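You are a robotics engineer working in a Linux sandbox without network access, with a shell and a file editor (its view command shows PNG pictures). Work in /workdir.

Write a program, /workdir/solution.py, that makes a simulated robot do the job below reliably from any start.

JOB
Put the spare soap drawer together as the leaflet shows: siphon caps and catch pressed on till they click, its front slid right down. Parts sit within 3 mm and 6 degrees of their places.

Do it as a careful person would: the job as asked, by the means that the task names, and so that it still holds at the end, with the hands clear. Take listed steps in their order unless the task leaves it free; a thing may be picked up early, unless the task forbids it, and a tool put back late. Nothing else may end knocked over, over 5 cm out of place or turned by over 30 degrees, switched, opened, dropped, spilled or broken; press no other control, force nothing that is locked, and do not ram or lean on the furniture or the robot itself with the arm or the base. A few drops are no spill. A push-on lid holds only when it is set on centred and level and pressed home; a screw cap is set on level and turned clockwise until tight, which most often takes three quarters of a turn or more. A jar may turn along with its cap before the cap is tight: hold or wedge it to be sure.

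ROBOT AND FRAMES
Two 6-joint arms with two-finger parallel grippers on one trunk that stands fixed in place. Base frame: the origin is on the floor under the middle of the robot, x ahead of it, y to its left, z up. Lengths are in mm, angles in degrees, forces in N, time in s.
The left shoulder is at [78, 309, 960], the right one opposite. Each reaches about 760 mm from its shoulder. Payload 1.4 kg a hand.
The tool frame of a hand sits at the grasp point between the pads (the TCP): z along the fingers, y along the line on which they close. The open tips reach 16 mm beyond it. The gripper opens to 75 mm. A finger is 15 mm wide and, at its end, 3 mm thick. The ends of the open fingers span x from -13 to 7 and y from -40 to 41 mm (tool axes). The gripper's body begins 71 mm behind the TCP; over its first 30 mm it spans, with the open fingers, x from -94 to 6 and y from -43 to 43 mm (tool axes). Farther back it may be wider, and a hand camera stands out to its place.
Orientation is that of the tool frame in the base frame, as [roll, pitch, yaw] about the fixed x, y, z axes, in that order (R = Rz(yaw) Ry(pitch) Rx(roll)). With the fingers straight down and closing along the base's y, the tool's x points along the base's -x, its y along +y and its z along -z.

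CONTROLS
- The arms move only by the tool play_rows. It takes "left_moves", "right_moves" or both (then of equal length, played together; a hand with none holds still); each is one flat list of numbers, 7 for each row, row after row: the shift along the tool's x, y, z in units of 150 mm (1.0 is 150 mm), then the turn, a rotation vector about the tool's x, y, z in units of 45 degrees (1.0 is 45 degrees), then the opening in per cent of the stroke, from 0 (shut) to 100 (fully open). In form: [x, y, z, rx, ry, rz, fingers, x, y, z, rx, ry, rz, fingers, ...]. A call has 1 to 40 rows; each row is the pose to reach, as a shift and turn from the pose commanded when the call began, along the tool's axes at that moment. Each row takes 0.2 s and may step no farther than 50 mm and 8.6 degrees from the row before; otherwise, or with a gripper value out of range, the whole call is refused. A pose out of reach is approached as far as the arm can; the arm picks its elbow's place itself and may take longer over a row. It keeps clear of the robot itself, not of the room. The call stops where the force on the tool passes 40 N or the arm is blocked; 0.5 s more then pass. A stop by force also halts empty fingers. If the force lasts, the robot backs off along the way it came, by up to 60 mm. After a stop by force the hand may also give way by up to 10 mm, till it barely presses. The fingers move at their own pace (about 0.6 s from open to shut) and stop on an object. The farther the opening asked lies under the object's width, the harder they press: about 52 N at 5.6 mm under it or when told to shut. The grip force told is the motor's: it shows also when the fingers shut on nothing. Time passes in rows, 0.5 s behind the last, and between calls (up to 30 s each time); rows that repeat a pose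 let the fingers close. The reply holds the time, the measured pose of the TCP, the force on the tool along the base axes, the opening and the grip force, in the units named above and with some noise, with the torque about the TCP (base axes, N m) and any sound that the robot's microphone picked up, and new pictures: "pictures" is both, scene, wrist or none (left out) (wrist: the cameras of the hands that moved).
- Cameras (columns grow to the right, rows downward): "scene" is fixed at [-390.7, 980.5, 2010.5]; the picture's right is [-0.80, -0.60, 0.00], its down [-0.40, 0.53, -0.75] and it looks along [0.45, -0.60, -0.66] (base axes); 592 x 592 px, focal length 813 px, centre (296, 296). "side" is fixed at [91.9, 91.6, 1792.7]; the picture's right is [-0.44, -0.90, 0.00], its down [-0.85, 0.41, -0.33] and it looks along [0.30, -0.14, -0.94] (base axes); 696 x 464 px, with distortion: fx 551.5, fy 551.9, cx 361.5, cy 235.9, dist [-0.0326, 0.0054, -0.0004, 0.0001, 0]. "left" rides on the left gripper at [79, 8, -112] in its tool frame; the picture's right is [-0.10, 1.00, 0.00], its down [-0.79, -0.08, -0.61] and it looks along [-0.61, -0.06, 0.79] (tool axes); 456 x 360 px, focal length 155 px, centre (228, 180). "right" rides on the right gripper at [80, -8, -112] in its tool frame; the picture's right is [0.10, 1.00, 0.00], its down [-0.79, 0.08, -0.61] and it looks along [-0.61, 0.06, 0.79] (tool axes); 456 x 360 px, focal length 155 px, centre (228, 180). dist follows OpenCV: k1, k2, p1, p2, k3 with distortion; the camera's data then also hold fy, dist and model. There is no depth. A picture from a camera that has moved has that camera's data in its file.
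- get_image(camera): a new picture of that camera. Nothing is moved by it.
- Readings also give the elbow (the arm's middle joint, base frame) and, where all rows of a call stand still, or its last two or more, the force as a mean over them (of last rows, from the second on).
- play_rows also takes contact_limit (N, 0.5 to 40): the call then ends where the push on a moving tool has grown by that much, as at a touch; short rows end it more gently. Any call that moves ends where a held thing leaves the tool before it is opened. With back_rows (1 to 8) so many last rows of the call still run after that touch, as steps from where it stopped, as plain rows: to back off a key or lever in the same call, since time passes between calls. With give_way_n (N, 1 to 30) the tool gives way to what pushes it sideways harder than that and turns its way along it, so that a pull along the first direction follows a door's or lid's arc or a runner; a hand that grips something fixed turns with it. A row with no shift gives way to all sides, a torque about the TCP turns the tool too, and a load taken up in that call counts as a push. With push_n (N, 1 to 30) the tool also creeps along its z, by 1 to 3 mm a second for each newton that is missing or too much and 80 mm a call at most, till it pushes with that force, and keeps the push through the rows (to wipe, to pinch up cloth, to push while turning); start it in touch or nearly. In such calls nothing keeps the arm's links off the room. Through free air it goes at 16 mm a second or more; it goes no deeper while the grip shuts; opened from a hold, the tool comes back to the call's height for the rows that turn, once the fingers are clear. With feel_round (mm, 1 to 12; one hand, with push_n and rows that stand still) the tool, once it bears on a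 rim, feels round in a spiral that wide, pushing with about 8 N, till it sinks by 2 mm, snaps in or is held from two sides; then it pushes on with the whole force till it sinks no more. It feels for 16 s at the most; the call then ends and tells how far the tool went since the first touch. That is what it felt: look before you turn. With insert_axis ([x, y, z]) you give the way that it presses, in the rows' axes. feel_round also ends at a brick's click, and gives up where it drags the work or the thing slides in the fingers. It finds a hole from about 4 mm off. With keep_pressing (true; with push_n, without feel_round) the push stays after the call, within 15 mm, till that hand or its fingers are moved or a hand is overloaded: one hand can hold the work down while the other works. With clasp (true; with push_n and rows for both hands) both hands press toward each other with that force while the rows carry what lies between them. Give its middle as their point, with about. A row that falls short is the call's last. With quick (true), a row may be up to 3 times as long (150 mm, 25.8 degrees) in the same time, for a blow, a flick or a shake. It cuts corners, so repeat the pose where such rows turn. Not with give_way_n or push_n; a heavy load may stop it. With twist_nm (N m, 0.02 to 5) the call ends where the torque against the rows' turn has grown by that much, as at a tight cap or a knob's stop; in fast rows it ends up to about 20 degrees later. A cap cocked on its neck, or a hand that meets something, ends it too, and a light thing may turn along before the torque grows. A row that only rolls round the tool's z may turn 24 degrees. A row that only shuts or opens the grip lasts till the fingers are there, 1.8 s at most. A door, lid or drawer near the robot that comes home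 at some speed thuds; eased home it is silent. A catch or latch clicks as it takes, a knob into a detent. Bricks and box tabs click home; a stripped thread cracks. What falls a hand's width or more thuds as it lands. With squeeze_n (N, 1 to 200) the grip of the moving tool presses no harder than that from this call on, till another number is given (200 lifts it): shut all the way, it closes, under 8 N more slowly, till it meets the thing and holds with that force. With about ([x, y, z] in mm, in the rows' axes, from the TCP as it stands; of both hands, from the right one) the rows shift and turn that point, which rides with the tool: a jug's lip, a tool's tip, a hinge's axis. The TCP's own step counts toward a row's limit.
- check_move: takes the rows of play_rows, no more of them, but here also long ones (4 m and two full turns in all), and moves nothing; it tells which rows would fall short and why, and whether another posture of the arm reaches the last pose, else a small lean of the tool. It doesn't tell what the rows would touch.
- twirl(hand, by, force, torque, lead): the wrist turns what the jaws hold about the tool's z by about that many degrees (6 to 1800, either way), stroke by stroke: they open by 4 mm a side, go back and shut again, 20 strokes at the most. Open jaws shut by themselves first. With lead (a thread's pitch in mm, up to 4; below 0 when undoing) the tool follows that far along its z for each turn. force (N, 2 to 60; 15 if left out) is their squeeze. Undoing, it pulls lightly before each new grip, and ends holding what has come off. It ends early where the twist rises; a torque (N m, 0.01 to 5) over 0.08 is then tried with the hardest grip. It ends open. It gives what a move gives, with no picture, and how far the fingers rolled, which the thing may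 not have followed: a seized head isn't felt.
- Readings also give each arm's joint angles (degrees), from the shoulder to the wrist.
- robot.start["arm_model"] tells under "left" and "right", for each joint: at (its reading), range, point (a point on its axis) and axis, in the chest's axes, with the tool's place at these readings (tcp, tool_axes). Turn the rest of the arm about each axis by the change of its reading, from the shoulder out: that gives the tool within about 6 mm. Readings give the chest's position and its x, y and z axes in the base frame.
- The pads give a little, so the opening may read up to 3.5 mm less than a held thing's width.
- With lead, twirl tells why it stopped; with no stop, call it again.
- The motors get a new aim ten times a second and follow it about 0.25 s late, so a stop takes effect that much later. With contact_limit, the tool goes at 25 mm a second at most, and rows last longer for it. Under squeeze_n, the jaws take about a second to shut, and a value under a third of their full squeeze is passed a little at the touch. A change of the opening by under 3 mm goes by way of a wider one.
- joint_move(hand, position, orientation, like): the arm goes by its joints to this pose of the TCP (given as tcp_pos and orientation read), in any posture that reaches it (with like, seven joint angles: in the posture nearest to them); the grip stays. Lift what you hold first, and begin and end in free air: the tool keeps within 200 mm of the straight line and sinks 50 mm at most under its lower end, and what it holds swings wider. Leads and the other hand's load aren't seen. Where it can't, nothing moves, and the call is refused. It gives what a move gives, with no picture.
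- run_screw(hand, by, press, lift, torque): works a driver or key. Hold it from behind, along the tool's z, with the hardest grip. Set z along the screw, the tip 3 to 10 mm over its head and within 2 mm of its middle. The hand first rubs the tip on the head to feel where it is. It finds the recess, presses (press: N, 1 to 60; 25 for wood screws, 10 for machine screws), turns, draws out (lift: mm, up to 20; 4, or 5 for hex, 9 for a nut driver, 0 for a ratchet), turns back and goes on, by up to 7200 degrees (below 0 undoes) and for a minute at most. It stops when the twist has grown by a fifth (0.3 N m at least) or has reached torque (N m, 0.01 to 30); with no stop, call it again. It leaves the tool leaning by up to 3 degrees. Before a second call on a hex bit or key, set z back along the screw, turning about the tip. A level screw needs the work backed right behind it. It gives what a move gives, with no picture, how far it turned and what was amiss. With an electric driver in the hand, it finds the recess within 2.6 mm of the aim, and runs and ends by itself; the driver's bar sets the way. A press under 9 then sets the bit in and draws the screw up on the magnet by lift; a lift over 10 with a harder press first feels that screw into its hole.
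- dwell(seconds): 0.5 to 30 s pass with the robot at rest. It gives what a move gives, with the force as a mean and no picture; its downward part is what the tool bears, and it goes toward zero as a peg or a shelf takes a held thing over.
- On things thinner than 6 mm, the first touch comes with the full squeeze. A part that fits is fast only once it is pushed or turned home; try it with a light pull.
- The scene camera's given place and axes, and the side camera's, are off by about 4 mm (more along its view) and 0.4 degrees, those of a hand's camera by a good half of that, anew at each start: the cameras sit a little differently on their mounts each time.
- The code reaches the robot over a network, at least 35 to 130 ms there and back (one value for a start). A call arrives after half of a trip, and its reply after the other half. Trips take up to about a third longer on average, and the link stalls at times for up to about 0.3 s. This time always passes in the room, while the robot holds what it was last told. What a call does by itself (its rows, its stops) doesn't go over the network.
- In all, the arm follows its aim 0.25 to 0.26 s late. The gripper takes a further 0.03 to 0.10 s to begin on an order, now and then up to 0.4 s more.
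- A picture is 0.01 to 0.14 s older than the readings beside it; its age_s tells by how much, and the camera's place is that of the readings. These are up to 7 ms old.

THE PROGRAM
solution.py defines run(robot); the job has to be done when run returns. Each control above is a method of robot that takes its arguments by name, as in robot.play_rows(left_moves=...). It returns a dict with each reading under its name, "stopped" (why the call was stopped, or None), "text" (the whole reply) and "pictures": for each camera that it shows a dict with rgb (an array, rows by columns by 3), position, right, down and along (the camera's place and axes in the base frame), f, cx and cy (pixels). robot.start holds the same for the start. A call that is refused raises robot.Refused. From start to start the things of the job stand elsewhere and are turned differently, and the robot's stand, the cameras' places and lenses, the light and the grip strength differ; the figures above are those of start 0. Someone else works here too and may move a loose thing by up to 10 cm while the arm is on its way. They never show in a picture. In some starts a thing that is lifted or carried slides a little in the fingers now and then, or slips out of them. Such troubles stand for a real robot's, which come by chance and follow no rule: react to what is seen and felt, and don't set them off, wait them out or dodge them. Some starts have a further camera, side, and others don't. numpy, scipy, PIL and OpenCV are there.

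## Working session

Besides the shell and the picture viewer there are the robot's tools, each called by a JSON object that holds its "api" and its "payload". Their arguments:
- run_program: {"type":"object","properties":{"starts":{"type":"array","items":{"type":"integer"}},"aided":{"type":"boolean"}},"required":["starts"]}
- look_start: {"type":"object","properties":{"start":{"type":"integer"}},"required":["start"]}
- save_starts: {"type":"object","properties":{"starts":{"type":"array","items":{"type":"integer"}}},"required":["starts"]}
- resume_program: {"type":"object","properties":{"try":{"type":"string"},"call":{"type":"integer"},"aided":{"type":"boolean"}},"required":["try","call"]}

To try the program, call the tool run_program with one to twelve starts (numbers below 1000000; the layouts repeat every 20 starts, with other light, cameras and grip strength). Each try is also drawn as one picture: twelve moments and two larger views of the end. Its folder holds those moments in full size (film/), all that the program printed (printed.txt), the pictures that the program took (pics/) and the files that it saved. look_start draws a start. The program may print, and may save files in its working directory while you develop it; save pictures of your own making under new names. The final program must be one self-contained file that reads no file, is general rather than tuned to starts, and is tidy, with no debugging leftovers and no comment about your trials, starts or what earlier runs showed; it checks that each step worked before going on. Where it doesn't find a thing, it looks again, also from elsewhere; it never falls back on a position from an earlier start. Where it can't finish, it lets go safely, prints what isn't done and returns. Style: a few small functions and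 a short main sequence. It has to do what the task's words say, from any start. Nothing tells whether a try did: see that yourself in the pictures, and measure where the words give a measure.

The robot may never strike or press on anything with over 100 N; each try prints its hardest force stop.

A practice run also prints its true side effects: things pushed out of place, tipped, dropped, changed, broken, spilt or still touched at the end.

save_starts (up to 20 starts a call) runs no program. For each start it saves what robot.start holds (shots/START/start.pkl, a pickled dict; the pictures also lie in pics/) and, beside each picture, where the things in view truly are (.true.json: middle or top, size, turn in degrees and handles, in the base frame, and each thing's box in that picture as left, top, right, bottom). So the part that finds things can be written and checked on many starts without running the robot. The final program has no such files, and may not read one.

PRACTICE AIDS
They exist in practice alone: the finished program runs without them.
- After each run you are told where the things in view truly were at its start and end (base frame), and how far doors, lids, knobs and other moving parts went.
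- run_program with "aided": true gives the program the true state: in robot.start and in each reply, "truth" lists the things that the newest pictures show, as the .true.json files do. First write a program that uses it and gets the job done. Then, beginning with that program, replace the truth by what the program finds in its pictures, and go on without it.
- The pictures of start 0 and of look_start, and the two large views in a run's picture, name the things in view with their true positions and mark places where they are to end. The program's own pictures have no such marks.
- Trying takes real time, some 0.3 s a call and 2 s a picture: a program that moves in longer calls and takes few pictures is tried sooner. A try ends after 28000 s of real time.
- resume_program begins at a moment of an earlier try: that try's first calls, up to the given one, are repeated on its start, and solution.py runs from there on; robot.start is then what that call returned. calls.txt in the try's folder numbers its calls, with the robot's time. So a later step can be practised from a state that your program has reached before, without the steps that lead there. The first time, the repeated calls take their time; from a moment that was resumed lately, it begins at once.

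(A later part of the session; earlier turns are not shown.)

```bash
cd /workdir; cat src/c_vision.py src/c_zfind.py
```

```text
# ---------------------------------------------------------------- seeing

class View:
    """One picture, with its camera's pose T and the bodies that are expected in it; riders move with it."""

    def __init__(self, picture, T, scene, riders=()):
        self.rgb, self.scene, self.riders, self._T = picture["rgb"], scene, riders, T
        self.f, self.centre = picture["f"], np.array([picture["cx"], picture["cy"]])
        self.size = np.array(self.rgb.shape[1::-1])
        self.smooth = cv2.GaussianBlur(self.rgb.astype(np.float32), (0, 0), 0.6)
        self.slopes = [cv2.Scharr(self.smooth, -1, *d, scale=1 / 32) for d in ((1, 0), (0, 1))]
        sharp, soft = (np.hypot(*[cv2.GaussianBlur(s[..., 1], (0, 0), k) for s in self.slopes]) for k in (0.1, 1))
        crest = (soft > 8) & (soft >= cv2.dilate(soft, np.ones((3, 3))))
        self.blur = np.clip(np.percentile(sharp[crest] / soft[crest], 30) ** 2 - 1, 0.3, 1.6) ** -0.5

    @property
    def T(self):
        return self._T

    @T.setter
    def T(self, T):
        for body in self.riders:
            body.T = T @ inv(self._T) @ body.T
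        self._T = T

    def project(self, points):
        local = apply(inv(self.T), points)
        return local[..., :2] / np.maximum(local[..., 2:], 1) * self.f + self.centre

    def rays(self, pixels):
        return np.c_[(pixels - self.centre) / self.f, np.ones(len(pixels))]

    def cast(self, pixels, scene):
        """Face label, inverse depth and colour of what each pixel should show."""
        rays, (u, v) = self.rays(pixels).T, pixels.T.copy()
        label, near, colour = np.zeros(len(u), int), np.zeros(len(u)), np.tile(WOOD, (len(u), 1))
        for index, body in enumerate(body for body in scene if body.T is not None):
            eye = inv(body.T) @ self.T
            starts = np.cumsum([0] + [len(solid.corners) for solid in body.solids[:-1]])
            outline = self.project(apply(body.T, body.corners))
            bounds = zip(np.minimum.reduceat(outline, starts), np.maximum.reduceat(outline, starts))
            for solid, ((u0, v0), (u1, v1)) in zip(body.solids, bounds):
                inside = np.flatnonzero((u > u0) & (u < u1) & (v > v0) & (v < v1))
                planes = solid.planes @ eye
                front = planes[:, 3] > 0
                if len(inside) and front.any():
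                    depth = -(planes[:, :3] / (planes[:, 3:] + 1e-9)) @ rays[:, inside]
                    entry = depth[front].min(0)
                    hit = entry > np.maximum(depth[~front].max(0), near[inside])
                    face, inside = np.flatnonzero(front)[depth[front][:, hit].argmin(0)], inside[hit]
                    label[inside], near[inside] = solid.faces[face] ^ index, entry[hit]
                    colour[inside] = solid.colours[face]
        return label, near, colour

    def edge_points(self, body, spacing, source=None):
        """Points on the visible edges of a body, with their normals in the picture."""
        ends, eye = [], inv(body.T) @ self.T[:, 3]
        for k, solid in enumerate(body.solids):
            a, b, left, right = solid.edges.T
            front = solid.planes @ eye > 0
            shown = (front[left] != front[right]) | (front[left] & (solid.faces[left] != solid.faces[right]))
            ends.append(np.stack([solid.corners[a[shown]], solid.corners[b[shown]]], 1))
            if source is not None: source.append(np.c_[np.full(shown.sum(), k), a[shown], b[shown]])  #DEV
        ends = apply(body.T, np.concatenate(ends))
        lengths = norm(np.diff(self.project(ends), axis=1)[:, 0], axis=1)
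        counts = np.clip(lengths / spacing + np.arange(len(ends)) * 0.618 % 1, 0, 150).astype(int)
        edge = np.repeat(np.arange(len(ends)), counts)
        along = (np.concatenate([np.arange(n) for n in counts]) + 0.5) / counts[edge]
        spans = ends[edge, 1] - ends[edge, 0]
        points = ends[edge, 0] + along[:, None] * spans
        pixels, depth = self.project(points), apply(inv(self.T), points)[:, 2]
        normals = (self.project(points + 1e-3 * spans) - pixels)[:, ::-1] * [1, -1]
        normals /= norm(normals, axis=1, keepdims=True) + 1e-12
        keep = np.flatnonzero((depth > 20) & ((pixels > 5) & (pixels < self.size - 5)).all(1))
        sides = np.concatenate([pixels[keep] + s * normals[keep] for s in (-0.05, 0.05)])
        label, near = (x.reshape(2, -1) for x in self.cast(sides, self.scene)[:2])
        keep = keep[(label[0] != label[1]) & (near.min(0) * (depth[keep] - 1) < 1)]
        if source is not None: source[:] = [np.concatenate(source)[edge[keep]], along[keep]]  #DEV
        return points[keep], normals[keep]

    def edge_scores(self, points, normals, shifts):
        """How well the picture, shifted along each normal, shows the run of faces expected there."""
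        n, pixels, across = len(points), self.project(points), np.arange(-3.375, 3.4, 0.25)
        label, _, colour = self.cast((pixels[:, None] + across[:, None] * normals[:, None]).reshape(-1, 2), self.scene)
        places = np.where(np.diff(label.reshape(n, -1)) != 0, across[1:] - 0.125, np.inf)
        nearest = np.arange(n)[:, None], np.abs(places).argsort(1)[:, :3]
        places, contrast = places[nearest], np.diff(colour.reshape(n, -1, 3), axis=1)[nearest]
        contrast = contrast - 0.8 * contrast.mean(2, keepdims=True)
        used = np.isfinite(places)
        places = np.where(used, places, 0)
        where = pixels[:, None, None] + (places[..., None] + shifts)[..., None] * normals[:, None, None] - 0.5
        where = where.reshape(n, -1, 2).astype(np.float32)
        slope = sum(cv2.remap(s, where, None, cv2.INTER_CUBIC) * normals[:, k, None, None]
                    for k, s in enumerate(self.slopes)).reshape(n, 3, -1, 3)
        agrees = used[..., None] & ((slope * contrast[:, :, None]).sum(3) >= 0)
        slope = (slope * agrees[..., None]).reshape(n, 3, -1)
        overlap = np.exp(-0.5 * ((places[:, None] - places[..., None]) / self.blur) ** 2)
        overlap = overlap * used[:, None] * used[..., None] + 0.05 * np.eye(3)
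        energy = (slope * (inv(overlap) @ slope)).reshape(n, 3, len(shifts), 3).sum((1, 3))
        return np.sqrt(energy / 3), 1 / used.sum(1).clip(1)

    def jacobian(self, points, normals, origin):
        """Pixels that each edge moves along its normal for each mm and degree of a nudge about origin."""
        local = apply(inv(self.T), points)
        pull = np.c_[normals, -(normals * local[:, :2]).sum(1) / local[:, 2]] * self.f / local[:, 2:]
        pull = pull @ self.T[:3, :3].T
        return np.c_[pull, np.radians(np.cross(points - origin, pull))]


def best_peaks(scores, shifts, expected, width):
    """Place and strength of the likeliest peak in each row of scores."""
    middle = scores[:, 1:-1]
    peak = (middle >= scores[:, :-2]) & (middle > scores[:, 2:])
    merit = peak * middle / (middle + 8) * np.exp(-0.5 * ((shifts[1:-1] - expected[:, None]) / width) ** 2)
    row, k = np.arange(len(scores)), merit.argmax(1) + 1
    before, top, after = scores[row, k - 1], scores[row, k], scores[row, k + 1]
    fraction = np.clip(0.5 * (before - after) / np.minimum(before - 2 * top + after, -1e-6), -0.5, 0.5)
    return shifts[k] + fraction * (shifts[1] - shifts[0]), top * (merit.max(1) > 0)


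def rough_step(J, scores, share, shifts, covariance):
    """Draws ever narrower clouds of steps and gives the one that puts most edges on edges."""
    merit = (scores ** 2 / (scores ** 2 + 100) * share[:, None]).astype(np.float32)
    root, rows = np.linalg.cholesky(covariance), np.arange(len(J)) * len(shifts)
    best = rng.normal(size=(60, len(root)))
    for width in np.geomspace(max(shifts[-1] / 6, 0.8), 0.5, 6):
        table = gaussian_filter1d(merit, 2 * width, axis=1, mode="constant")
        table[:, [0, -1]] = table.mean(1, keepdims=True)
        spread = np.linalg.cholesky(np.cov(best.T) + 1e-6 * np.eye(len(root)))
        draws = best[rng.integers(len(best), size=1200)] + 0.7 * rng.normal(size=(1200, len(root))) @ spread.T
        index = np.clip(2 * (draws @ (J @ root).T - shifts[0]) + 0.5, 0, len(shifts) - 1).astype(int)
        total = table.ravel()[rows + index].sum(1) - 0.3 * (draws ** 2).sum(1)
        best = draws[np.argsort(-total)[:60]]
    return root @ best[0]


Fit = namedtuple("Fit", "shares merit covariance")


def fit(views, bodies, doubts, spacing=1.5):
    """Moves the view or bodies named in doubts till the edges of the bodies lie on those in the pictures.

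    Gives the share of each body's edges that do, by how many points that beats half, and the covariance left."""
    starts, covariance = {mover: mover.T for mover in doubts}, block_diag(*doubts.values())
    prior, narrowing = inv(covariance), 1
    for _ in range(6):
        edges = [(view, body, *view.edge_points(body, spacing)) for view in views for body in bodies]
        edges = [edge for edge in edges if len(edge[2])]
        if sum(len(points) for _, _, points, _ in edges) < 10:
            return Fit(np.zeros(len(bodies)), -np.inf, covariance)
        J = np.block([[view.jacobian(points, normals, mover.T[:3, 3]) * ((mover is body) - (mover is view))
                       for mover in doubts] for view, body, points, normals in edges])
        reach = np.clip(np.ceil(3 * narrowing * np.percentile(((J @ covariance) * J).sum(1), 80) ** 0.5), 3, 30)
        shifts = np.arange(-reach, reach + 0.1, 0.5)
        scores, share = map(np.concatenate, zip(*[view.edge_scores(*edge, shifts) for view, _, *edge in edges]))
        back = np.concatenate([change(mover.T, start) for mover, start in starts.items()])
        step = rough_step(J, scores, share, shifts, covariance * narrowing ** 2) if reach > 3 else 0 * back
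        for width in np.geomspace(1.5, 0.7, 5):
            found, strength = best_peaks(scores, shifts, J @ step, width)
            miss = (found - J @ step) / width
            weight = share * strength ** 2 / (strength ** 2 + 9) / (1 + (miss / 0.6) ** 2) ** 2 / width ** 2
            left = inv((J.T * weight) @ J + prior)
            step = left @ (J.T @ (weight * found) + prior @ back)
        for mover, part in zip(doubts, step.reshape(-1, 6)):
            mover.T = nudged(mover.T, part)
        moved = np.percentile(abs(J @ step), 90)
        if moved < 0.6:
            break
        narrowing *= min(0.5, moved / reach)
    owner = np.concatenate([[bodies.index(body)] * len(points) for _, body, points, _ in edges])
    matched = (abs(found - J @ step) < 0.7) & (strength > 1.5)
    shares = np.bincount(owner, matched, len(bodies)) / (np.bincount(owner, None, len(bodies)) + 5)
    return Fit(shares, (matched - 0.5).sum(), left)


# ---------------------------------------------------------------- finding

LOOSE = doubt(4, 4, 3, 3, 3, 3)
STANDING = doubt(3, 3, 0.3, 0.3, 0.3, 4)


def tone(rgb):
    """Two measures of hue and one of brightness, each in units of its usual scatter."""
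    return np.log(np.float32(rgb) + 4) @ np.float32([[12, 0, 0], [-12, -12, 4], [0, 12, 0]])


def likeness(tones, *colours):
    """From 0 to 1: how surely each tone is one of these colours rather than another of the palette."""
    distance = np.stack([((tones - shade) ** 2).sum(-1) for shade in tone(PALETTE)])
    weight = np.exp(0.5 * (distance.min(0) - distance))
    return weight[[PALETTE.index(colour) for colour in colours]].sum(0) / weight.sum(0)


class Clues:
    """How much each pixel of a view speaks for a thing of this colour; what the scene explains says nothing."""

    def __init__(self, view, colour):
        self.view, tones = view, tone(view.smooth)
        tones -= np.median(tones[likeness(tones, WOOD) > 0.5], 0) - tone(WOOD)
        own, possible = likeness(tones, colour), likeness(tones, *(GREYS if colour in GREYS else [colour]))
        grid = np.mgrid[1:view.size[0]:2, 1:view.size[1]:2].T
        label, _, expected = (x.reshape(*grid.shape[:2], -1) for x in view.cast(grid.reshape(-1, 2), view.scene))
        alike = (likeness(tone(expected), colour) > 0.5) | (expected == BLACK).all(2)
        outline = cv2.morphologyEx(np.float32(label % 9973), cv2.MORPH_GRADIENT, np.ones((2, 2))) > 0
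        self.shown, unknown = (1 - cv2.dilate(cv2.resize(np.float32(mask), view.size), np.ones((3, 3)))
                               for mask in (alike, outline))
        self.faces = np.array([0.3 * own + 0.4 * (possible - 1), own - 0.4]) * self.shown
        self.telling = self.shown * unknown
        slopes = np.array([norm(np.cos(angle) * view.slopes[0] + np.sin(angle) * view.slopes[1], axis=2)
                           for angle in np.arange(8) * np.pi / 8], np.float32)
        top = slopes.max(0) + 1e-3
        strength = top ** 2 / (top ** 2 + (1 + view.smooth.mean(2) / 18) ** 2)
        self.sharp = (slopes / top) ** 8 * strength * cv2.dilate(possible, np.ones((5, 5))) * self.telling
        self.lure = (self.sharp.max(0) * cv2.dilate(own + 0.05, np.ones((5, 5)))).astype(float) ** 2 + 1e-9

    def propose(self, sketch, rests):
        """Slides each resting pose along till one of its edges lies on a promising pixel."""
        view, n = self.view, len(rests)
        row, column = np.divmod(rng.choice(self.lure.size, n, p=self.lure.ravel() / self.lure.sum()), view.size[0])
        rays = view.rays(np.c_[column, row] + 0.5) @ view.T[:3, :3].T
        points = (rests[:, :3] @ np.c_[rng.choice(sketch.points, n), np.ones(n)][..., None])[..., 0] - view.T[:3, 3]
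        return pose(rays * points[:, 2:] / np.minimum(rays[:, 2:], -0.2) - points) @ rests

    def judge(self, sketch, poses, blur):
        """For each pose, how much of the colour and of the edges it explains, give or take blur pixels."""
        view, local = self.view, np.float32(inv(self.view.T) @ poses)

        def seen(image, layer, points):
            pixels = view.f * points[:, :2] / np.maximum(points[:, 2:], 20) + view.centre[:, None]
            u, v = np.clip(pixels, 0, view.size[:, None] - 1).astype(int).transpose(1, 0, 2)
            return image[layer, v, u] * (u > 0) * (v > 0) * (u < view.size[0] - 1) * (v < view.size[1] - 1)

        points, spans, left, right, spots, normals = (local[:, :3, :3] @ np.float32(vectors.T) for vectors in (
            sketch.points, sketch.spans, sketch.left, sketch.right, sketch.spots, sketch.normals))
        points, spots = points + local[:, :3, 3:], spots + local[:, :3, 3:]
        left, right = (left * points).sum(1) < 0, (right * points).sum(1) < 0
        du, dv = (view.f * (spans - spans[:, 2:] * points / points[:, 2:]) / points[:, 2:]).transpose(1, 0, 2)[:2]
        length = np.hypot(du, dv) * ((left != right) | (left & sketch.creased))
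        area = sketch.area * np.maximum(-(normals * spots).sum(1), 0) * view.f ** 2 / np.maximum(spots[:, 2], 20) ** 3
        edges = np.array([cv2.GaussianBlur(cv2.dilate(layer, np.ones((2 * blur - 1,) * 2)), (0, 0), blur / 2)
                          for layer in self.sharp]) - 0.15 * self.telling
        direction, lit = np.rint(np.arctan2(du, -dv) * 8 / np.pi) % 8, poses[:, 2, :3] @ sketch.normals.T > 0.7
        return (length * seen(edges, direction.astype(int), points) + area * seen(self.faces, 1 * lit, spots) / 6).sum(1)


class Sketch:
    """A thin sample of the edges and faces of solids, by which thousands of poses are judged at once."""

    def __init__(self, solids, count=150):
        edges, faces = [], []
        for solid in solids:
            edges += [[*solid.corners[[a, b]], *solid.planes[[i, j], :3],
                       [solid.faces[i] != solid.faces[j] or solid.planes[[i, j], 2].max() == 1] * 3]
                      for a, b, i, j in solid.edges]
            hull = ConvexHull(solid.corners)
            faces += [[*solid.corners[k], plane[:3]] for k, plane in zip(hull.simplices, hull.equations)]
        edges, faces = np.array(edges), np.array(faces)
        lengths = norm(edges[:, 1] - edges[:, 0], axis=1)
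        areas = norm(np.cross(faces[:, 1] - faces[:, 0], faces[:, 2] - faces[:, 0]), axis=1) / 2
        edges, faces = (x[np.searchsorted(size.cumsum(), (np.arange(count) + 0.5) / count * size.sum())]
                        for x, size in ((edges, lengths), (faces, areas)))
        spans = edges[:, 1] - edges[:, 0]
        self.points = edges[:, 0] + rng.random((count, 1)) * spans
        self.spans = spans / norm(spans, axis=1, keepdims=True) * lengths.sum() / count
        self.left, self.right, self.creased = edges[:, 2], edges[:, 3], edges[:, 4, 0] > 0
        self.spots = (rng.dirichlet((1, 1, 1), count)[..., None] * faces[:, :3]).sum(1)
        self.normals, self.area = faces[:, 3], areas.sum() / count


def guesses(views, body, rests, allowed):
    """A few distinct poses that explain the views well. They are bred from these resting poses."""
    sketch, clues = Sketch(body.solids), [Clues(view, body.colour) for view in views]
    scale = np.repeat([1, 40 / norm(sketch.points, axis=1).max()], 3) * [2, 2, 0.7, 0.7, 0.7, 3]

    def judge(poses, blur):
        return sum(clue.judge(sketch, poses, blur) for clue in clues) - 1e6 * ~allowed(poses[:, :3, 3])

    poses = np.concatenate([clue.propose(sketch, rests) for clue in clues])
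    poses = poses[allowed(poses[:, :3, 3])]
    if len(poses) < 40:
        return []
    poses = poses[np.argsort(-judge(poses, 5))[:40]]
    for blur in (5, 5, 4, 4, 3, 3, 2, 2, 1, 1, 1):
        steps = rng.normal(size=(40, 40, 6)) * rng.random((40, 40, 1)) * scale * blur
        steps[:, 0] = 0
        brood = pose(turn=steps[..., 3:].reshape(-1, 3)).reshape(40, 40, 4, 4) @ poses[:, None]
        brood[..., :3, 3] = poses[:, None, :3, 3] + steps[..., :3]
        scores = judge(brood.reshape(-1, 4, 4), blur).reshape(40, 40)
        poses = brood[np.arange(40), scores.argmax(1)]
    distinct = []
    for T in poses[np.argsort(-scores.max(1))]:
        if all(cdist(apply(T, body.corners), apply(other, body.corners)).min(0).max() > 7 for other in distinct):
            distinct.append(T)
    return distinct[:6]


def best_fit(views, body, poses, spread=LOOSE, spacing=1.5):
    """Fits the body from each of these poses and leaves it at the best. Gives the share of its edges that fit."""
    results = [(-np.inf, 0, None)]
    for body.T in list(poses):
        result = fit(views, [body], {body: spread}, spacing)
        results.append((result.merit, result.shares[0], body.T))
    _, share, body.T = max(results, key=lambda result: result[0])
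    return share


def lying_poses(body, n):
    """Random ways for a body to lie on a side of its hull, at height 0."""
    hull = ConvexHull(body.corners)
    a, b, c = body.corners[hull.simplices.T]
    areas = norm(np.cross(b - a, c - a), axis=1)
    sides = [pose((0, 0, -plane[3]), Rotation.align_vectors([0, 0, -1], plane[:3])[0].as_rotvec(degrees=True))
             for plane in hull.equations]
    return rng.choice(sides, n, p=areas / areas.sum())


def find(views, part, board):
    """Looks for a part near the cameras, first standing, then lying. Its pose stays None unless it is found."""
    middle, n = np.mean([view.T[:2, 3] for view in views], 0) + (100, 0), 5000
    half_turn = pose((part.corners.min(0) + part.corners.max(0)) * (1, 1, 0), (0, 0, 180))

    def allowed(places):
        on_bench = (abs(places - board[:3, 3] - (-25, 0, 30)) < (205, 500, 50)).all(1)
        return on_bench & (norm(places[:, :2] - middle, axis=1) < 280)

    share, best = 0, []
    for rests in (np.eye(4), lying_poses(part, n)):
        levels, yaws = board[2, 3] + rng.choice([-10, 0, 0], n), rng.uniform(0, 360, n)
        rests, part.T = pose(np.outer(levels, (0, 0, 1)), np.outer(yaws, (0, 0, 1))) @ rests, None
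        if best_fit(views, part, guesses(views, part, rests, allowed) + best):
            share = best_fit(views, part, [part.T, part.T @ half_turn])
            best = [part.T]
        if share > 0.65:
            break
    if share < 0.5:
        part.T = None
    else:
        stand_up(views, part, board, share)
    debug("find", None, views[-1], part=part, share=share)  #DEV


def stand_up(views, part, board, share):
    """Takes a part to stand level on the board or the bench if that fits about as well as its pose does."""
    found = part.T
    x, y, z = found[:3, 3]
    level = pose((x, y, board[2, 3] - 10 * (z < board[2, 3] - 6)), (0, 0, np.degrees(np.arctan2(*found[1::-1, 0]))))
    gap = abs(apply(level, part.corners) - apply(found, part.corners))[:, 2].max()
    if gap > 7 or best_fit(views, part, [level], STANDING) < share - 0.15:
        part.T = found
```

```bash
cd /workdir; cat src/d_chain.py src/e_arm.py
```

```text
# ---------------------------------------------------------------- arms

class Chain:
    """The kinematics of one arm. It takes single postures and poses as well as stacks of them."""

    def __init__(self, model, chest):
        turning = np.any(model["axis"], axis=1)
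        self.at, self.range, self.axes = (np.array(model[key])[turning] for key in ("at", "range", "axis"))
        self.points = np.array(model["point"])[turning] + chest
        self.tool = pose(np.add(model["tcp"], chest), turn_of(np.transpose(model["tool_axes"])))

    def forward(self, joints, point=(0, 0, 0)):
        """The tool's pose, and the nudge that a degree of each joint gives to a point of the tool."""
        T, axes, pivots = np.eye(4), [], []
        for angle, pivot, axis in zip((joints - self.at).T, self.points, self.axes):
            T = T @ pose(pivot, np.multiply.outer(angle, axis)) @ pose(-pivot)
            axes.append(T[..., :3, :3] @ axis)
            pivots.append(T[..., :3, :] @ [*pivot, 1])
        T = T @ self.tool
        shifts = np.radians(np.cross(axes, T[..., :3, :] @ [*point, 1] - pivots))
        return T, np.moveaxis(np.concatenate([shifts, axes], -1), 0, -1)

    def inverse(self, goal):
        """Joint angles that give the tool this pose; nan where there are none."""
        joints = np.tile([0, 30, 100, 40, 90, 0.0], goal.shape[:-2] + (1,))
        for _ in range(14):
            T, J = self.forward(joints)
            step = np.linalg.solve(J + 1e-9 * np.eye(6), change(T, goal)[..., None])[..., 0]
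            size = abs(step[..., :5]).max(-1, keepdims=True)
            joints = (joints + step / np.maximum(1, size / 30) + 180) % 360 - 180
            if size.max() < 0.01:
                break
        return np.where(size < 0.1, joints, np.nan)


class Trouble(Exception):
    """A step did not work out."""


def camera_pose(picture):
    return pose(picture["position"], turn_of(np.transpose([picture[k] for k in ("right", "down", "along")])))


class Arm:
    """One arm with its camera.

    A Kalman filter learns from each picture how the arm differs from its readings: error holds
    six joint offsets, a shift of the shoulder and a nudge of the tool in its own axes."""

    def __init__(self, robot, side, scene):
        self.robot, self.side, self.sign, self.scene = robot, side, 1 if side == "left" else -1, scene
        self.chain = Chain(robot.start["arm_model"][side], robot.start["chest position"])
        self.error, self.covariance = np.zeros(15), doubt(*np.repeat([2, 2, 8, 1, 0.3], 3))
        self.joints, self.opening, self.held, self.grip, self.snapped = None, 75, None, None, False
        self.note(robot.start)
        self.aim = self.joints
        picture, hand = robot.start["pictures"][side], self.hand(np.eye(4))
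        view = View(picture, inv(self.chain.forward(self.joints)[0]) @ camera_pose(picture), hand)
        fit([view], hand[:1], {view: doubt(1.5, 1.5, 1.5, 0.25, 0.25, 0.25)}, 3)
        self.mount = view.T

    def hand(self, T):
        return [Body(finger_solids(self.width, -self.sign), T), Body(PALM, T)]

    def note(self, reply):
        """Takes in the readings of a reply."""
        turn = Rotation.from_euler("xyz", reply[f"{self.side}_orientation"], degrees=True).as_rotvec(degrees=True)
        joints = self.chain.inverse(pose(reply[f"{self.side}_tcp_pos"], turn))
        if self.joints is not None:
            self.covariance[:6, :6] += np.diag(abs(joints - self.joints) * [1, 1, 1, 1, 9, 1] * 0.04 ** 2)
        self.joints, self.width = joints, reply[f"{self.side}_gripper_width"]
        self.force = np.array(reply[f"{self.side}_contact_force"])
        self.listen(reply)
        self.update()

    def listen(self, reply):
        self.snapped |= "snap" in reply["text"] or "click" in reply["text"]

    def update(self):
        """Works out the tool's true pose T, and moves along what it holds."""
        error = self.error
        self.T = pose(error[6:9]) @ self.chain.forward(self.joints + error[:6])[0] @ pose(error[9:12], error[12:])
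        if self.held:
            self.held.T = self.T @ self.grip

    def solve(self, goal):
        """The joint readings at which the tool is truly at goal."""
        error = self.error
        return self.chain.inverse(pose(-error[6:9]) @ goal @ inv(pose(error[9:12], error[12:]))) - error[:6]

    def view(self):
        """Takes a picture."""
        reply, hand = self.robot.get_image(camera=self.side), self.hand(self.T)
        self.listen(reply)
        return View(reply["pictures"][self.side], self.T @ self.mount, self.scene.bodies + hand,
                    hand + [self.held] * bool(self.held))

    def look(self):
        """Takes a picture and finds from the board and the drawer where it was taken from."""
        scene, view = self.scene, self.view()
        expected, drawer = view.T, scene.drawer.T
        self.covariance[9:, 9:] += doubt(0.4, 0.4, 0.4, 0.1, 0.1, 0.1)
        J = self.chain.forward(self.joints + self.error[:6], self.mount[:3, 3])[1]
        H = np.c_[J, np.eye(6, 3), nudge_of(self.T, expected[:3, 3])]
        spread = H @ self.covariance @ H.T
        for slack in (1, 4, 4, 4, 8):
            doubts = {view: spread + doubt(2, 2, 2, 0.7, 0.7, 0.7) * slack ** 2,
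                      scene.drawer: doubt(*np.array([1, 1, 0, 0, 0, 0.3]) * slack * scene.jostled + 0.01)}
            shares, _, left = fit([view], [scene.board, scene.drawer], doubts, 4)
            if shares.max() > 0.55:
                gain = self.covariance @ H.T @ inv(spread + 3 * left[:6, :6])
                self.error += gain @ change(expected, view.T)
                self.covariance -= gain @ H @ self.covariance
                break
            view.T, scene.drawer.T = expected, drawer
        debug("look", self, view, shares=shares, miss=change(expected, view.T), slack=slack)  #DEV
        scene.follow_drawer(drawer)
        self.update()
        view.riders = view.riders[:2]
        view.T = self.T @ self.mount
        return view

    def rows(self, path):
        """The rows that take the aim along a path of joint readings."""
        steps = inv(self.chain.forward(self.aim)[0]) @ self.chain.forward(np.array(path))[0]
        rows = np.c_[steps[:, :3, 3] / 150, turn_of(steps) / 45, np.full(len(steps), self.opening / 0.75)]
        return {f"{self.side}_moves": rows.ravel().tolist()}

    @functools.cache
    def reaches(self, *tool):
        """Asks the robot whether the arm can come down to a tool pose, given flat, without meeting its body."""
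        above, there = self.solve(pose([(0, 0, 120), (-6, 0, 0)]) @ np.reshape(tool, (4, 4)))
        path = [*np.linspace(self.aim, above, 5)[1:], there]
        return np.isfinite(path).all() and "short" not in self.robot.check_move(**self.rows(path))["text"]

    def play(self, path):
        reply = self.robot.play_rows(**self.rows(path))
        self.note(reply)
        mishap = reply["stopped"] or "out of reach" * ("out of reach" in reply["text"])
        self.aim = self.joints if mishap else path[-1]
        debug("play", self, reply=reply)  #DEV
        if mishap:
            raise Trouble(mishap)

    def sweep(self, joints, pace=25):
        """Moves the aim evenly to these joint readings, by about pace mm a row."""
        ends = self.chain.forward(np.linspace(self.aim, joints, 9))[0]
        steps = change(ends[:-1], ends[1:])
        count = int(8 * max(norm(steps[:, :3], axis=1).max() / pace, norm(steps[:, 3:], axis=1).max() / 7.5)) + 2
        path = np.linspace(self.aim, joints, count + 1)[1:]
        for chunk in np.array_split(path, 1 + count // 22):
            self.play(chunk)

    def go(self, goal, pace=25):
        joints = self.solve(goal)
        if np.isnan(joints).any():
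            raise Trouble("out of reach")
        self.sweep(joints, pace)

    def steer(self, goal, rise=0):
        """Closes most of the sideways gap to goal, and moves the aim up by rise."""
        step = np.clip(0.7 * change(self.T, goal), -8, 8)
        step[2] = rise
        J = self.chain.forward(self.joints + self.error[:6])[1]
        self.play(np.linspace(self.aim, self.aim + np.linalg.solve(J, step), 5)[1:])

    def settle(self, goal, within=0.4):
        """Brings the tool right over or under goal, whatever its height."""
        for _ in range(6):
            gap = change(self.T, goal)
            if norm(gap[:2]) < within and norm(gap[3:]) < 1.5 * within:
                break
            self.steer(goal)

    def lower(self, goal, force=4, stride=4, till_snap=False):
        """Goes down to goal in steps, or till the tool bears on something with that force. Gives the height left."""
        height = self.T[2, 3] - goal[2, 3]
        for _ in range(60):
            if height < 0.7 or (till_snap and self.snapped):
                break
            step, before = np.clip(height / 2, 1.5, stride), height
            self.steer(goal, -step)
            height = self.T[2, 3] - goal[2, 3]
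            if self.force[2] > force and (before - height < step / 2 or self.force[2] > force + 8):
                break
        return height

    def ease(self):
        """Takes the pressure off."""
        self.sweep(self.joints, 6)

    def set_opening(self, opening):
        self.opening = opening
        self.play([self.aim] * 5)
```

```bash
cd /workdir; cat src/f_plan.py src/g_steps.py
```

```text
# ---------------------------------------------------------------- planning

GAP = 6          # room between an open finger and the part
HEADROOM = 100   # height over the board at which things are carried


class Scene:
    """What is known of the work. The surroundings are the bench and the room that the leaflet may take."""

    def __init__(self):
        self.board, self.drawer, self.parts = Body(board_solids()), Body(drawer_solids()), make_parts()
        self.surroundings = Body([box((-200, 600), (-520, 520), (-50, -10), WOOD),
                                  box((178, 400), (-300, 300), (-10, 280), WHITE)])
        self.bodies = [self.board, self.drawer, *self.parts]
        self.jostled = 0.5

    def follow_drawer(self, before):
        """Moves the seated parts along with the drawer."""
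        for part in self.parts:
            if part.seated:
                part.T = self.drawer.T @ inv(before) @ part.T

    def obstacles(self, part):
        return [body for body in [self.surroundings] + self.bodies if body.T is not None and body is not part]


def aloft(scene, tool, points):
    """The tool's pose raised or lowered till the lowest of these points of it is at carrying height."""
    return raised(tool, scene.board.T[2, 3] + HEADROOM - apply(tool, points)[:, 2].min())


def strain(arm, tools):
    """How near the arm comes to its joints' limits at each tool pose; inf where it can't get there."""
    joints = arm.solve(tools)
    margin = np.nan_to_num(np.minimum(joints - arm.chain.range[:, 0], arm.chain.range[:, 1] - joints))
    return np.where(margin.min(1) > 4, (5 / np.maximum(margin, 1)).sum(1), np.inf)


def holds(arm, part, T, among=None):
    """The ways for an arm to hold a part that stands at T: cost and tool pose by the number of the grasp."""
    among = range(len(part.grasps)) if among is None else among
    ways = [(k, T @ twin @ part.grasps[k].T) for k in among for twin in part.twins]
    ways = [(k, tool) for k, tool in ways if tool[2, 2] < -0.6]
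    if not ways:
        return {}
    tools, best = np.array([tool for _, tool in ways]), {}
    obstacles = [Body(part.solids, T)] + arm.scene.obstacles(part)
    lifted = raised(tools, arm.scene.board.T[2, 3] + HEADROOM - apply(T, part.corners)[:, 2].min())
    costs = strain(arm, tools) + strain(arm, lifted) + 15 * (tools[:, 2, 0] + 0.1) ** 2
    for failed in part.failed:
        costs += 3 * np.exp(-(norm(change(failed, tools), axis=1) / 20) ** 2)
    for i in np.argsort(costs)[:np.isfinite(costs).sum()]:
        k, tool = ways[i]
        points, room = hand_points(part.grasps[k].width + 2 * GAP)
        if k not in best and all((body.clearance(apply(tool, points)) > room).all() for body in obstacles):
            best[k] = costs[i] + part.grasps[k].cost, tool
    return best


Move = namedtuple("Move", "cost arm grasp start end")


def best_move(arms, part, starts, ends, limit=np.inf):
    """The cheapest way to carry a part between two places, given each arm's holds at both; or None."""
    moves = [Move(start[k][0] + end[k][0], arm, part.grasps[k], start[k][1], end[k][1])
             for arm, start, end in zip(arms, starts, ends) for k in start if k in end]
    for move in sorted(moves, key=lambda move: move.cost):
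        if move.cost < limit and all(tool[0, 3] > 340 or move.arm.reaches(*tool.flat) for tool in move[3:]):
            return move


def resting_places(scene, part):
    """Poses on the board or the bench where the part can stand clear of everything."""
    edges = np.concatenate([apply(body.T, wire(body.solids, 8)) for body in scene.obstacles(part)])
    body = Body(part.solids)
    for x, y, yaw in rng.uniform((-130, -440, 0), (120, 440, 360), (6000, 3)):
        body.T = scene.board.T @ pose((x, y, 0 if abs(x) < 110 and abs(y) < 320 else -10), (0, 0, yaw))
        near = edges[norm(edges - body.T[:3, 3], axis=1) < 130]
        if (x < -80 or abs(y) > 150) and body.T[0, 3] > 280 and (body.clearance(near) > 9).all():
            yield body.T


def plan(arms, part):
    """The next move for a part, and whether it ends in the seat or else on the board, for a new grasp."""
    scene = arms[0].scene
    starts, ends = ([holds(arm, part, T) for arm in arms] for T in (part.T, scene.drawer.T @ part.seat))
    direct = best_move(arms, part, starts, ends)
    cost, best = (direct.cost, (direct, True)) if direct else (np.inf, None)
    useful = sorted(set().union(*starts, *ends))
    for count, T in enumerate(resting_places(scene, part) if cost > 12 else ()):
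        stops = [holds(arm, part, T, useful) for arm in arms]
        first = best_move(arms, part, starts, stops, cost)
        second = first and best_move(arms, part, stops, ends, cost - first.cost)
        if second:
            cost, best = first.cost + second.cost, (first, False)
        if count > (40 if best else 150):
            break
    if not best:
        raise Trouble("no grasp brings it to its place")
    return best


# ---------------------------------------------------------------- steps

STATIONS = [((10, 210, 15), (-60, 340, -35)), ((20, 90, -25), (-70, 190, 10)), ((20, 300, 30), (-40, 400, -10))]
OFFSETS = [(0, 0), (0, 0)] + [(r * np.sin(a), r * np.cos(a)) for r in (1.3, 2.6) for a in np.radians([0, 180, 60, 240, 120, 300])]


def watching(x, y, z, yaw):
    """A tool pose with the fingers down and the camera looking ahead."""
    return pose((x, y, z), (0, 0, yaw)) @ pose(turn=(0, 170, 0))


def travel(arm, tool):
    """Rises to carrying height and goes over a tool pose."""
    points = hand_points(75)[0]
    if arm.held:
        points = np.r_[points, apply(arm.grip, arm.held.corners)]
    up = aloft(arm.scene, arm.T, points)
    if up[2, 3] > arm.T[2, 3] + 10:
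        arm.go(up, 15)
    if tool is not None:
        arm.go(aloft(arm.scene, tool, points))


def park(arm):
    goal = watching(260, 430 * arm.sign, 960, 25 * arm.sign)
    if norm(change(arm.T, goal)[:3]) > 60:
        if arm.scene.board.T is not None:
            travel(arm, None)
        arm.go(goal, 35)


def find_board(arm):
    """Finds the board with the drawer on it. It lies level and square before the robot."""
    scene, whole = arm.scene, Body(board_solids() + drawer_solids())
    places = np.array(list(itertools.product(np.linspace(330, 490, 4), np.linspace(-130, 70, 5), [730])))
    for x, y, yaw in ((350, -120, 10), (320, -30, 15), (340, -220, 20), (360, -70, -10)):
        arm.go(watching(x, y, 930, yaw))
        view = arm.view()
        view.scene = view.scene + [whole]
        lever = nudge_of(pose(view.T[:3, 3]), places.mean(0))
        share = best_fit([view], whole, pose(rng.normal(places, (10, 10, 0))), lever @ doubt(22, 22, 8, 3, 3, 3) @ lever.T, 4)
        debug("note", arm, what=f"board {share:.2f}")  #DEV
        if share > 0.62:
            scene.board.T = scene.drawer.T = scene.surroundings.T = pose(arm.T[:3, 3] - (inv(whole.T) @ arm.T)[:3, 3])
            for part in scene.parts:
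                part.T = None if part.holder is None else scene.board.T @ part.holder
            return arm.look()
    raise Trouble("the work board was not found")


def survey(arms, parts):
    """Looks for those of the parts whose place is unknown, from ever new sides."""
    for stations, arm in itertools.product(STATIONS, arms):
        missing, board, views = [part for part in parts if part.T is None], arm.scene.board.T, []
        if not missing:
            return
        arm.opening = 75
        for x, y, yaw in stations:
            arm.go(board @ watching(x, y * arm.sign, 165, yaw * arm.sign))
            views.append(arm.look())
            views[-1].scene = views[-1].scene + [arm.scene.surroundings]
        for part in missing:
            find(views, part, board)
        park(arm)


def confirm(arm, part, spread):
    """Looks whether the part still is where it was."""
    view = arm.look()
    share = fit([view], [part], {part: spread}).shares[0]
    debug("refit", None, view, part=part, shares=[share])  #DEV
    if share < 0.42:
        raise Trouble("it is not where it was")


def check_grip(arm):
    """Looks how the held part sits in the fingers: much as it was gripped, or else after sliding."""
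    view, part, results = arm.look(), arm.held, []
    for spreads, handicap in (((0.7, 0.2, 0.7, 0.3, 1, 0.3), 0), ((5, 0.3, 5, 0.5, 9, 0.5), 0.12)):
        part.T = arm.T @ arm.gripped
        lever = nudge_of(arm.T, part.T[:3, 3])
        share = fit([view], [part], {part: lever @ doubt(*spreads) @ lever.T}).shares[0]
        results.append((share - handicap, inv(arm.T) @ part.T))
    arm.grip = max(results, key=lambda result: result[0])[1]
    debug("grip", arm, slip=change(arm.gripped, arm.grip), wide=change(arm.gripped, results[1][1]), shares=[results[0][0], share])  #DEV
    if arm.grip is results[1][1]:
        arm.gripped = arm.grip
    arm.update()
    debug("refit", None, view, part=part, shares=[max(results[0][0], share)])  #DEV


def pick(part, move):
    arm, tool = move.arm, inv(part.T) @ move.start
    arm.opening = min(75, move.grasp.width + 2 * GAP)
    travel(arm, move.start)
    clear = apply(part.T, part.corners)[:, 2].max() + 28 - move.start[2, 3]
    spread = STANDING if part.T[2, 2] > 0.9995 else LOOSE
    arm.go(raised(move.start, clear + 12))
    confirm(arm, part, spread)
    arm.go(raised(part.T @ tool, clear - 8), 6)
    arm.settle(part.T @ tool, 1.5)
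    arm.lower(raised(part.T @ tool, 3), stride=8)
    confirm(arm, part, spread / 9)
    arm.lower(part.T @ tool)
    arm.settle(part.T @ tool)
    off = change(np.eye(4), inv(part.T @ tool) @ arm.T) * [1, 0, 1, 0, 1, 0]
    arm.set_opening(0)
    debug("shut", arm, off=off)  #DEV
    if abs(arm.width + 0.7 - move.grasp.width) > 1.6:
        raise Trouble("the fingers missed it")
    arm.held = part
    arm.grip = arm.gripped = inv(move.grasp.T @ pose(off[:3], off[3:]))
    arm.go(raised(arm.T, 30), 5)


def release(arm):
    arm.ease()
    arm.held = None
    arm.set_opening(min(75, max(arm.opening, arm.width + 1 + 2 * GAP)))
    arm.go(raised(arm.T, 45), 6)


def set_down(arm, place):
    """Puts the held part down in that pose."""
    travel(arm, place @ inv(arm.grip))
    arm.go(raised(place @ inv(arm.grip), 30), 15)
    check_grip(arm)
    arm.lower(raised(place @ inv(arm.grip), -4), 3)
    part = arm.held
    release(arm)
    part.T = place


def insert(arm, seat):
    """Slides the held part down into its seat. Where it catches on the way, it is tried a little aside."""
    part, scene = arm.held, arm.scene
    place = inv(scene.drawer.T) @ seat

    def goal(height, aside=(0, 0)):
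        return scene.drawer.T @ pose((*aside, height)) @ place @ inv(arm.grip)

    travel(arm, goal(0))
    arm.go(goal(part.stroke + 28), 15)
    check_grip(arm)
    arm.lower(goal(part.stroke + 4))
    arm.snapped = False
    for aside in OFFSETS:
        arm.settle(goal(0, aside), 0.6)
        check_grip(arm)
        arm.settle(goal(0, aside), 0.3)
        scene.jostled = 1.5
        height = arm.lower(goal(-6, aside), 5, 3, part.clicks) - 6
        if height < part.stroke - 5:
            height = arm.lower(goal(-10, aside), 22 if part.clicks else 10, 3, part.clicks) - 10
        debug("stop", arm, left=height, gap=change(goal(0), arm.T), click=arm.snapped)  #DEV
        if height < 3.5 or (part.clicks and arm.snapped):
            break
        arm.ease()
        arm.go(raised(arm.T, 5), 3)
    else:
        raise Trouble("it does not go in")
    release(arm)
    part.T = scene.drawer.T @ place
    part.seated = True
    view = arm.look()
    scene.jostled = 0.5
    share = fit([view], [part], {part: doubt(1, 1, 1, 1, 1, 1)}).shares[0]
    debug("refit", None, view, part=part, shares=[share])  #DEV
    debug("seated", arm, off=change(place, inv(scene.drawer.T) @ part.T))  #DEV
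    part.T = scene.drawer.T @ place
    part.seated = share > 0.45 or (part.clicks and arm.snapped)
    if not part.seated:
        raise Trouble("it did not stay in its place")


def recover(arm, origin):
    """Frees the hand after a mishap. What it still holds goes back to where it came from."""
    try:
        if arm.held and arm.width > 1:
            arm.ease()
            set_down(arm, origin)
    except Trouble:
        pass
    release(arm)


def assemble(arms, part):
    """Brings one part into its seat, by way of a stop where it needs a new grasp."""
    for _ in range(8):
        for arm in arms:
            park(arm)
        survey(arms, [part])
        if part.T is None:
            raise Trouble(f"the {part.name} was not found")
        move, last = plan(arms, part)
        debug("plan", move.arm, name=part.name, last=last, cost=move.cost)  #DEV
        origin, end = part.T, move.end @ inv(move.grasp.T)
        try:
            pick(part, move)
            (insert if last else set_down)(move.arm, end)
        except Trouble as trouble:
            debug("trouble", move.arm, why=str(trouble))  #DEV
            recover(move.arm, origin)
            part.failed.append(move.start)
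            part.T = None
            arms = sorted(arms, key=lambda arm: arm is not move.arm)
        if part.seated:
            return
    raise Trouble(f"the {part.name} would not go into its place")


def run(robot):
    robot = Spy(robot)  #DEV
    scene = Scene()
    arms = [Arm(robot, side, scene) for side in ("right", "left")]
    try:
        park(arms[1])
        find_board(arms[0])
        survey(arms, scene.parts)
        for part in scene.parts:
            assemble(arms, part)
    except Trouble as trouble:
        print(f"Stopped: {trouble}. Not fitted:", ", ".join(part.name for part in scene.parts if not part.seated))
    except Exception: print(traceback.format_exc())  #DEV
    finally: dump()  #DEV
    for arm in arms:
        park(arm)
```

```bash
cd /workdir; cat dev/pre.py dev/lg.py dev/vw.py dev/h.py; ls dev; ls runs; cat dev/t41.py; cat dev/t46.py
```

```text
import pickle, time, traceback, re as _re
LOG=[];TRUTH={};LAST={}
TN={'green cap':'green siphon cap','blue cap':'blue siphon cap','cover':'softener cover','comb':'lint comb','flap':'liquid flap','catch':'release catch','front':'drawer front'}
TC={'green cap':((0,0,34.5),0),'blue cap':((0,0,34.5),0),'catch':((11.5,0,9),0),'flap':((0,0,37),90),'comb':((0,0,37),90),'cover':((0,0,14),0),'front':((0,0,39),0)}
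def truepose(name,t):
    T=pose(t['centre'],(0,0,t['yaw']+TC[name][1]))@pose(-np.array(TC[name][0]))
    if t['tilt']==0: T[2,3]=t['foot_top_z'][0]
    return T
class Spy:
    def __init__(s,r): s.r=r;s.start=r.start;s.Refused=r.Refused;s.n=0;s.see(r.start);LOG.append(dict(kind='start',start=r.start))
    def see(s,r):
        t=r.get('truth')
        if t:
            for x in (t if isinstance(t,list) else t.get('things',[])): TRUTH[x['name']]=x
        LAST['truth']=t;LAST['t']=r.get('t',LAST.get('t'));LAST['call']=s.n
    def __getattr__(s,n):
        def f(**k):
            s.n+=1;r=getattr(s.r,n)(**k);s.see(r)
            if n=='get_image' and 'heard' in r['text']: LOG.append(dict(kind='note',what='IMG '+r['text'][r['text'].index('heard'):][:30]))
            return r
        return f
def debug(kind,arm=None,view=None,**k):
    e=dict(kind=kind,t=LAST.get('t'),call=LAST.get('call'),cpu=time.process_time())
    if arm is not None: e.update(side=arm.side,T=arm.T,force=arm.force,width=arm.width,held=arm.held and arm.held.name,grip=arm.grip,lag=np.array(arm.aim-arm.joints),joints=arm.joints,error=arm.error.copy(),mount=getattr(arm,'mount',None))
    if view is not None:
        e.update(cam=view.T,rgb=view.rgb,f=view.f,centre=view.centre,truth=LAST.get('truth'),poses=[(getattr(b,'name',len(b.solids)),b.T) for b in view.scene])
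    if 'reply' in k:
        r=k.pop('reply');e.update(stopped=r['stopped'],text=' '.join(l for l in r['text'].split('\n') if not _re.match(r'(left_|right_|chest|t:|truth)',l))[:500])
    if 'part' in k: k['pT']=k['part'].T;k['part']=k['part'].name
    e.update(k);LOG.append(e)
def dump(): pickle.dump(LOG,open('log.pkl','wb'))
from h import *
import re
def f(x,n=1): return '['+' '.join(f'{v:.{n}f}' for v in np.ravel(x))+']'
def show(run,s,level=0,lo=0,hi=1e9):
    L=log(run,s);print('== start',s,'t',round([e['t'] for e in L if e.get('t')][-1]),'cpu',round([e['cpu'] for e in L if e.get('cpu')][-1]));line=''
    for i,e in enumerate(L):
        k=e['kind']
        if not lo<=i<=hi: continue
        if k=='plan': print(line);line=f"#{i} {e['name'][:5]} {e['side'][0]}{e['cost']:.0f}{'' if e['last'] else ' STOP'}:"
        elif k=='look' and (level>0 or e['slack']>1): line+=f" L{i}{f(e['shares'])}{f(e['miss'][:3])}"+(f"!{e['slack']}" if e['slack']>1 else '')
        elif k=='refit' and (level>0 or e['shares'][0]<.55): line+=f" r{i}:{e['shares'][0]:.2f}"
        elif k=='find' and (level>0 or e['share']>.3): line+=f" F{i}{e['part'][:5]}:{e['share']:.2f}"+('' if e['pT'] is None or e['pT'][2,2]>.9995 else f"t{np.degrees(np.arccos(e['pT'][2,2])):.0f}")
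        elif k=='shut' and level>0: line+=f" w{e['width']}"
        elif k=='grip' and (level>0 or abs(e['slip']).max()>1.5): line+=f" g{i}{f(e['slip'][[0,2,4]])}"+(f"{f(e['wide'][[0,2,4]])}{f(e['shares'],2)}" if level>0 else '')
        elif k=='stop': line+=f" s{i}:{e['left']:.1f}"+('*' if e['click'] else '')
        elif k=='seated' and (level>0 or abs(e['off']).max()>1.5): line+=f" seat{f(e['off'][:3])}"
        elif k=='trouble': line+=f" TROUBLE{i} {e['why'][:90]}"
        elif k=='note': line+=f" <{i} {e['what']}>"
        elif k=='play':
            if level>1: line+=f"\n  {i} c{e['call']} {f(e['T'][:3,3])} F{f(e['force'],0)} w{e['width']} {e['text'][:60] if level>2 else ''}"
            for w in re.findall(r'click|thud|crack|out of reach|left the|slid|slip',e['text']): line+=f" ({w}{i})"
    print(line)
if __name__=='__main__':
    a=sys.argv[1:]
    for s in (a[1].split(',') if len(a)>1 and a[1]!='*' else [d.split('start')[-1] for d in sorted(glob.glob(f'/workdir/runs/{int(a[0]):03d}_*'))]): show(int(a[0]),int(s),*map(int,a[2:]))
from h import *
PARTS={p.name:p for p in make_parts()};BS,DS=board_solids(),drawer_solids()
def mkview(L,i):
    """view of log entry i (look or refit) with its scene"""
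    e=L[i];j=i
    while L[j]['kind']!='look': j-=1
    a=L[j];sc=[];v=View(dict(rgb=e['rgb'],f=e['f'],cx=e['centre'][0],cy=e['centre'][1]),e['cam'],sc);v.named={}
    poses=[p for p in e['poses'][:11] if p[1] is not None];n=len(poses)
    for k,(name,T) in enumerate(poses):
        S=BS if k==0 else DS if k==1 else finger_solids(a['width'],1 if a['side']=='right' else -1) if k==n-2 else PALM if k==n-1 else PARTS[name].solids
        sc.append(Body(S,T));v.named[name]=sc[-1]
    v.a=a;v.e=e
    return v
def crop(L,i,k=4,size=110,raw=False):
    v=mkview(L,i);e=L[i];b=v.named.get(e.get('part') or v.a['held'])
    if size>=360: im=draw(v,[] if raw else [v.scene[0],v.scene[1]]+v.scene[2:-2],k,gamma=.8)
    else:
        c=v.project(apply(b.T,b.corners).mean(0)) if b else v.project(v.a['T'][:3,3]);im=draw(v,[] if raw else ([b] if b else [])+[v.scene[1]],k,(c[0],c[1],size,size),gamma=.8)
    cv2.putText(im,str(i),(3,14),0,.5,(255,255,0));return im
if __name__=='__main__':
    a=sys.argv[1:];run=int(a[0]);k,size,n=int(a[1]),int(a[2]),int(a[3]);ims=[]
    for x in a[4:]:
        s,ii=x.split(':');L=log(run,s)
        for i in ii.split(','): ims.append(crop(L,int(i.rstrip('r')),k,size,i.endswith('r')))
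    save('a.png',grid(ims,n))
from common import *
import time,sys
np.set_printoptions(suppress=True,linewidth=220,precision=2)
for f in sorted(glob.glob('/workdir/src/[a-z]_*.py')): exec(compile(open(f).read(),f,'exec'))
def debug(*a,**k): pass
def rtcp(r,h):
    T=np.eye(4);T[:3,:3]=Rotation.from_euler('xyz',r[h+'_orientation'],degrees=True).as_matrix();T[:3,3]=r[h+'_tcp_pos'];return T
def pcam(p):
    T=np.eye(4);T[:3,:3]=Rotation.from_matrix(np.c_[p['right'],p['down'],p['along']]).as_matrix();T[:3,3]=p['position'];return T
def draw(v,bodies,k=3,crop=None,spacing=2,gamma=1):
    im=cv2.resize((255*(v.rgb/255)**gamma).astype(np.uint8),None,fx=k,fy=k,interpolation=cv2.INTER_CUBIC)
    for b,col in zip(bodies,itertools.cycle([(255,0,0),(255,255,0),(255,0,255),(0,255,255)])):
        P,n=v.edge_points(b,spacing)
        for x,y in v.project(P)*k: im[int(y):int(y)+1+(k>3),int(x):int(x)+1+(k>3)]=col
    if crop is not None:
        x,y,w,h=[int(c) for c in crop];x=int(np.clip(x-w//2,0,456-w));y=int(np.clip(y-h//2,0,360-h));im=im[y*k:(y+h)*k,x*k:(x+w)*k]
    return flip(im)
NAMES={'green siphon cap':(lambda:cap_solids(GREEN),(0,0,34.5),0),'blue siphon cap':(lambda:cap_solids(BLUE),(0,0,34.5),0),'release catch':(catch_solids,(11.5,0,9),0),'liquid flap':(lambda:plate_solids(SLATE),(0,0,37),90),'lint comb':(lambda:plate_solids(BLACK),(0,0,37),90),'softener cover':(cover_solids,(0,0,14),0),'drawer front':(front_solids,(0,0,39),0)}
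def truepose(t):
    T=pose(t['centre'],(0,0,t['yaw']+NAMES[t['name']][2]))@pose(-np.array(NAMES[t['name']][1]))
    if t['tilt']==0: T[2,3]=t['foot_top_z'][0]
    return T
def views9(tags=None,starts=S9):
    import common
    lock={(s,tag):T for s,tag,c,T,left,q in pickle.load(open('/workdir/dev/lock9.pkl','rb'))};BS,DS=board_solids(),drawer_solids();SS={n:x[0]() for n,x in NAMES.items()}
    for s in starts:
        O=common.board(s);tr=truth(s)
        for tag,c,p,r in pics(9,None,s):
            if tag=='start' or (tags and tag not in tags): continue
            T=lock[s,tag];H=T@inv(pcam(p))@rtcp(r,c)
            v=View(p,T,[Body(BS,pose(O)),Body(DS,pose(O)),Body(finger_solids(75,1 if c=='right' else -1),H),Body(PALM,H)])
            v.parts={n:Body(SS[n],truepose(tr[n])) for n in NAMES if n in tr};v.s,v.tag,v.tr,v.O=s,tag,tr,O
            yield v
D.pkl
V10.pkl
ba.py
ba1.pkl
base0.py
base1.py
common.py
e1.py
e2.py
e3.py
e4.py
e5.py
e6.py
e7.py
h.py
kin.py
lg.py
lock9.pkl
m1.py
mk.sh
model.py
pre.py
seq.pkl
sf.py
t1.py
t10.py
t11.py
t12.py
t13.py
t14.py
t15.py
t16.py
t17.py
t18.py
t19.py
t2.py
t20.py
t21.py
t22.py
t23.py
t24.py
t25.py
t26.py
t27.py
t3.py
t30.py
t31.py
t32.py
t33.py
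t34.py
t35.py
t36.py
t37.py
t38.py
t39.py
t4.py
t40.py
t41.py
t42.py
t43.py
t44.py
t45.py
t46.py
t5.py
t6.py
t7.py
t8.py
t9.py
vis.py
vw.py
002_start1
003_start1
004_start12
005_start8
006_start8
007_start8
008_start12
009_start0
009_start10
009_start11
009_start13
009_start15
009_start16
009_start17
009_start19
009_start2
009_start3
009_start5
009_start7
010_start1
010_start16
010_start4
010_start5
011_start16
012_start23
012_start36
from h import *
from lg import f
SH={'green cap':'green siphon cap','blue cap':'blue siphon cap','cover':'softener cover','catch':'release catch','front':'drawer front'}
for s in (S9 if len(sys.argv)<3 else map(int,sys.argv[2].split(','))):
    V={v.tag:v for v in views9(None,[s])};P=make_parts();sc=Scene();sc.bench.T=V['R0'].scene[0].T;out=[];t=time.time()
    for v in V.values(): v.scene+=P+[sc.bench]
    for p in P:
        if p.name not in SH or p.name not in sys.argv[1]: continue
        vs=[V['L0'],V['L1']] if p.name=='cover' else [V['R1'],V.get('catch',V['front'])]
        q=find(vs,p,sc.bench.T);T=vs[0].parts[SH[p.name]].T
        out.append(f"{p.name[:5]} {q:.2f}"+('' if p.T is None else f(change(T,p.T)[:3],0)+f' t{np.degrees(np.arccos(p.T[2,2])):.0f}'+('' if 'cap' in p.name else f' y{change(T,p.T)[5]:.0f}')))
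    print(s,' | '.join(out),round(time.time()-t),flush=True)
from h import *
from lg import f
L=log(12,23);P=[e for e in L[15:37] if e['kind']=='play']
for a,b in zip(P,P[1:]): print(b['call'],'daim',f(b['joints']+b['lag']-a['joints']-a['lag'],2),'dq',f(b['joints']-a['joints'],2),'lag',f(b['lag'],2))
ser=[]
for j in range(6):
    y=[];c=[]
    for run,s in ((12,23),(12,36),(10,5)):
        P=[e for e in log(run,s) if e['kind']=='play'][:260]
        for a,b in zip(P,P[1:]):
            if a['side']==b['side'] and abs(b['force']).max()<5:
                d=b['joints'][j]-a['joints'][j];y.append(np.clip(b['lag'][j],-2,2));c.append((255,0,0) if d>.06 else (0,0,255) if d<-.06 else (170,170,170))
        y+=[0]*5;c+=[(0,255,0)]*5
    ser.append((f'j{j+1}',y,c))
plot(ser,h=170,w=1500)
```

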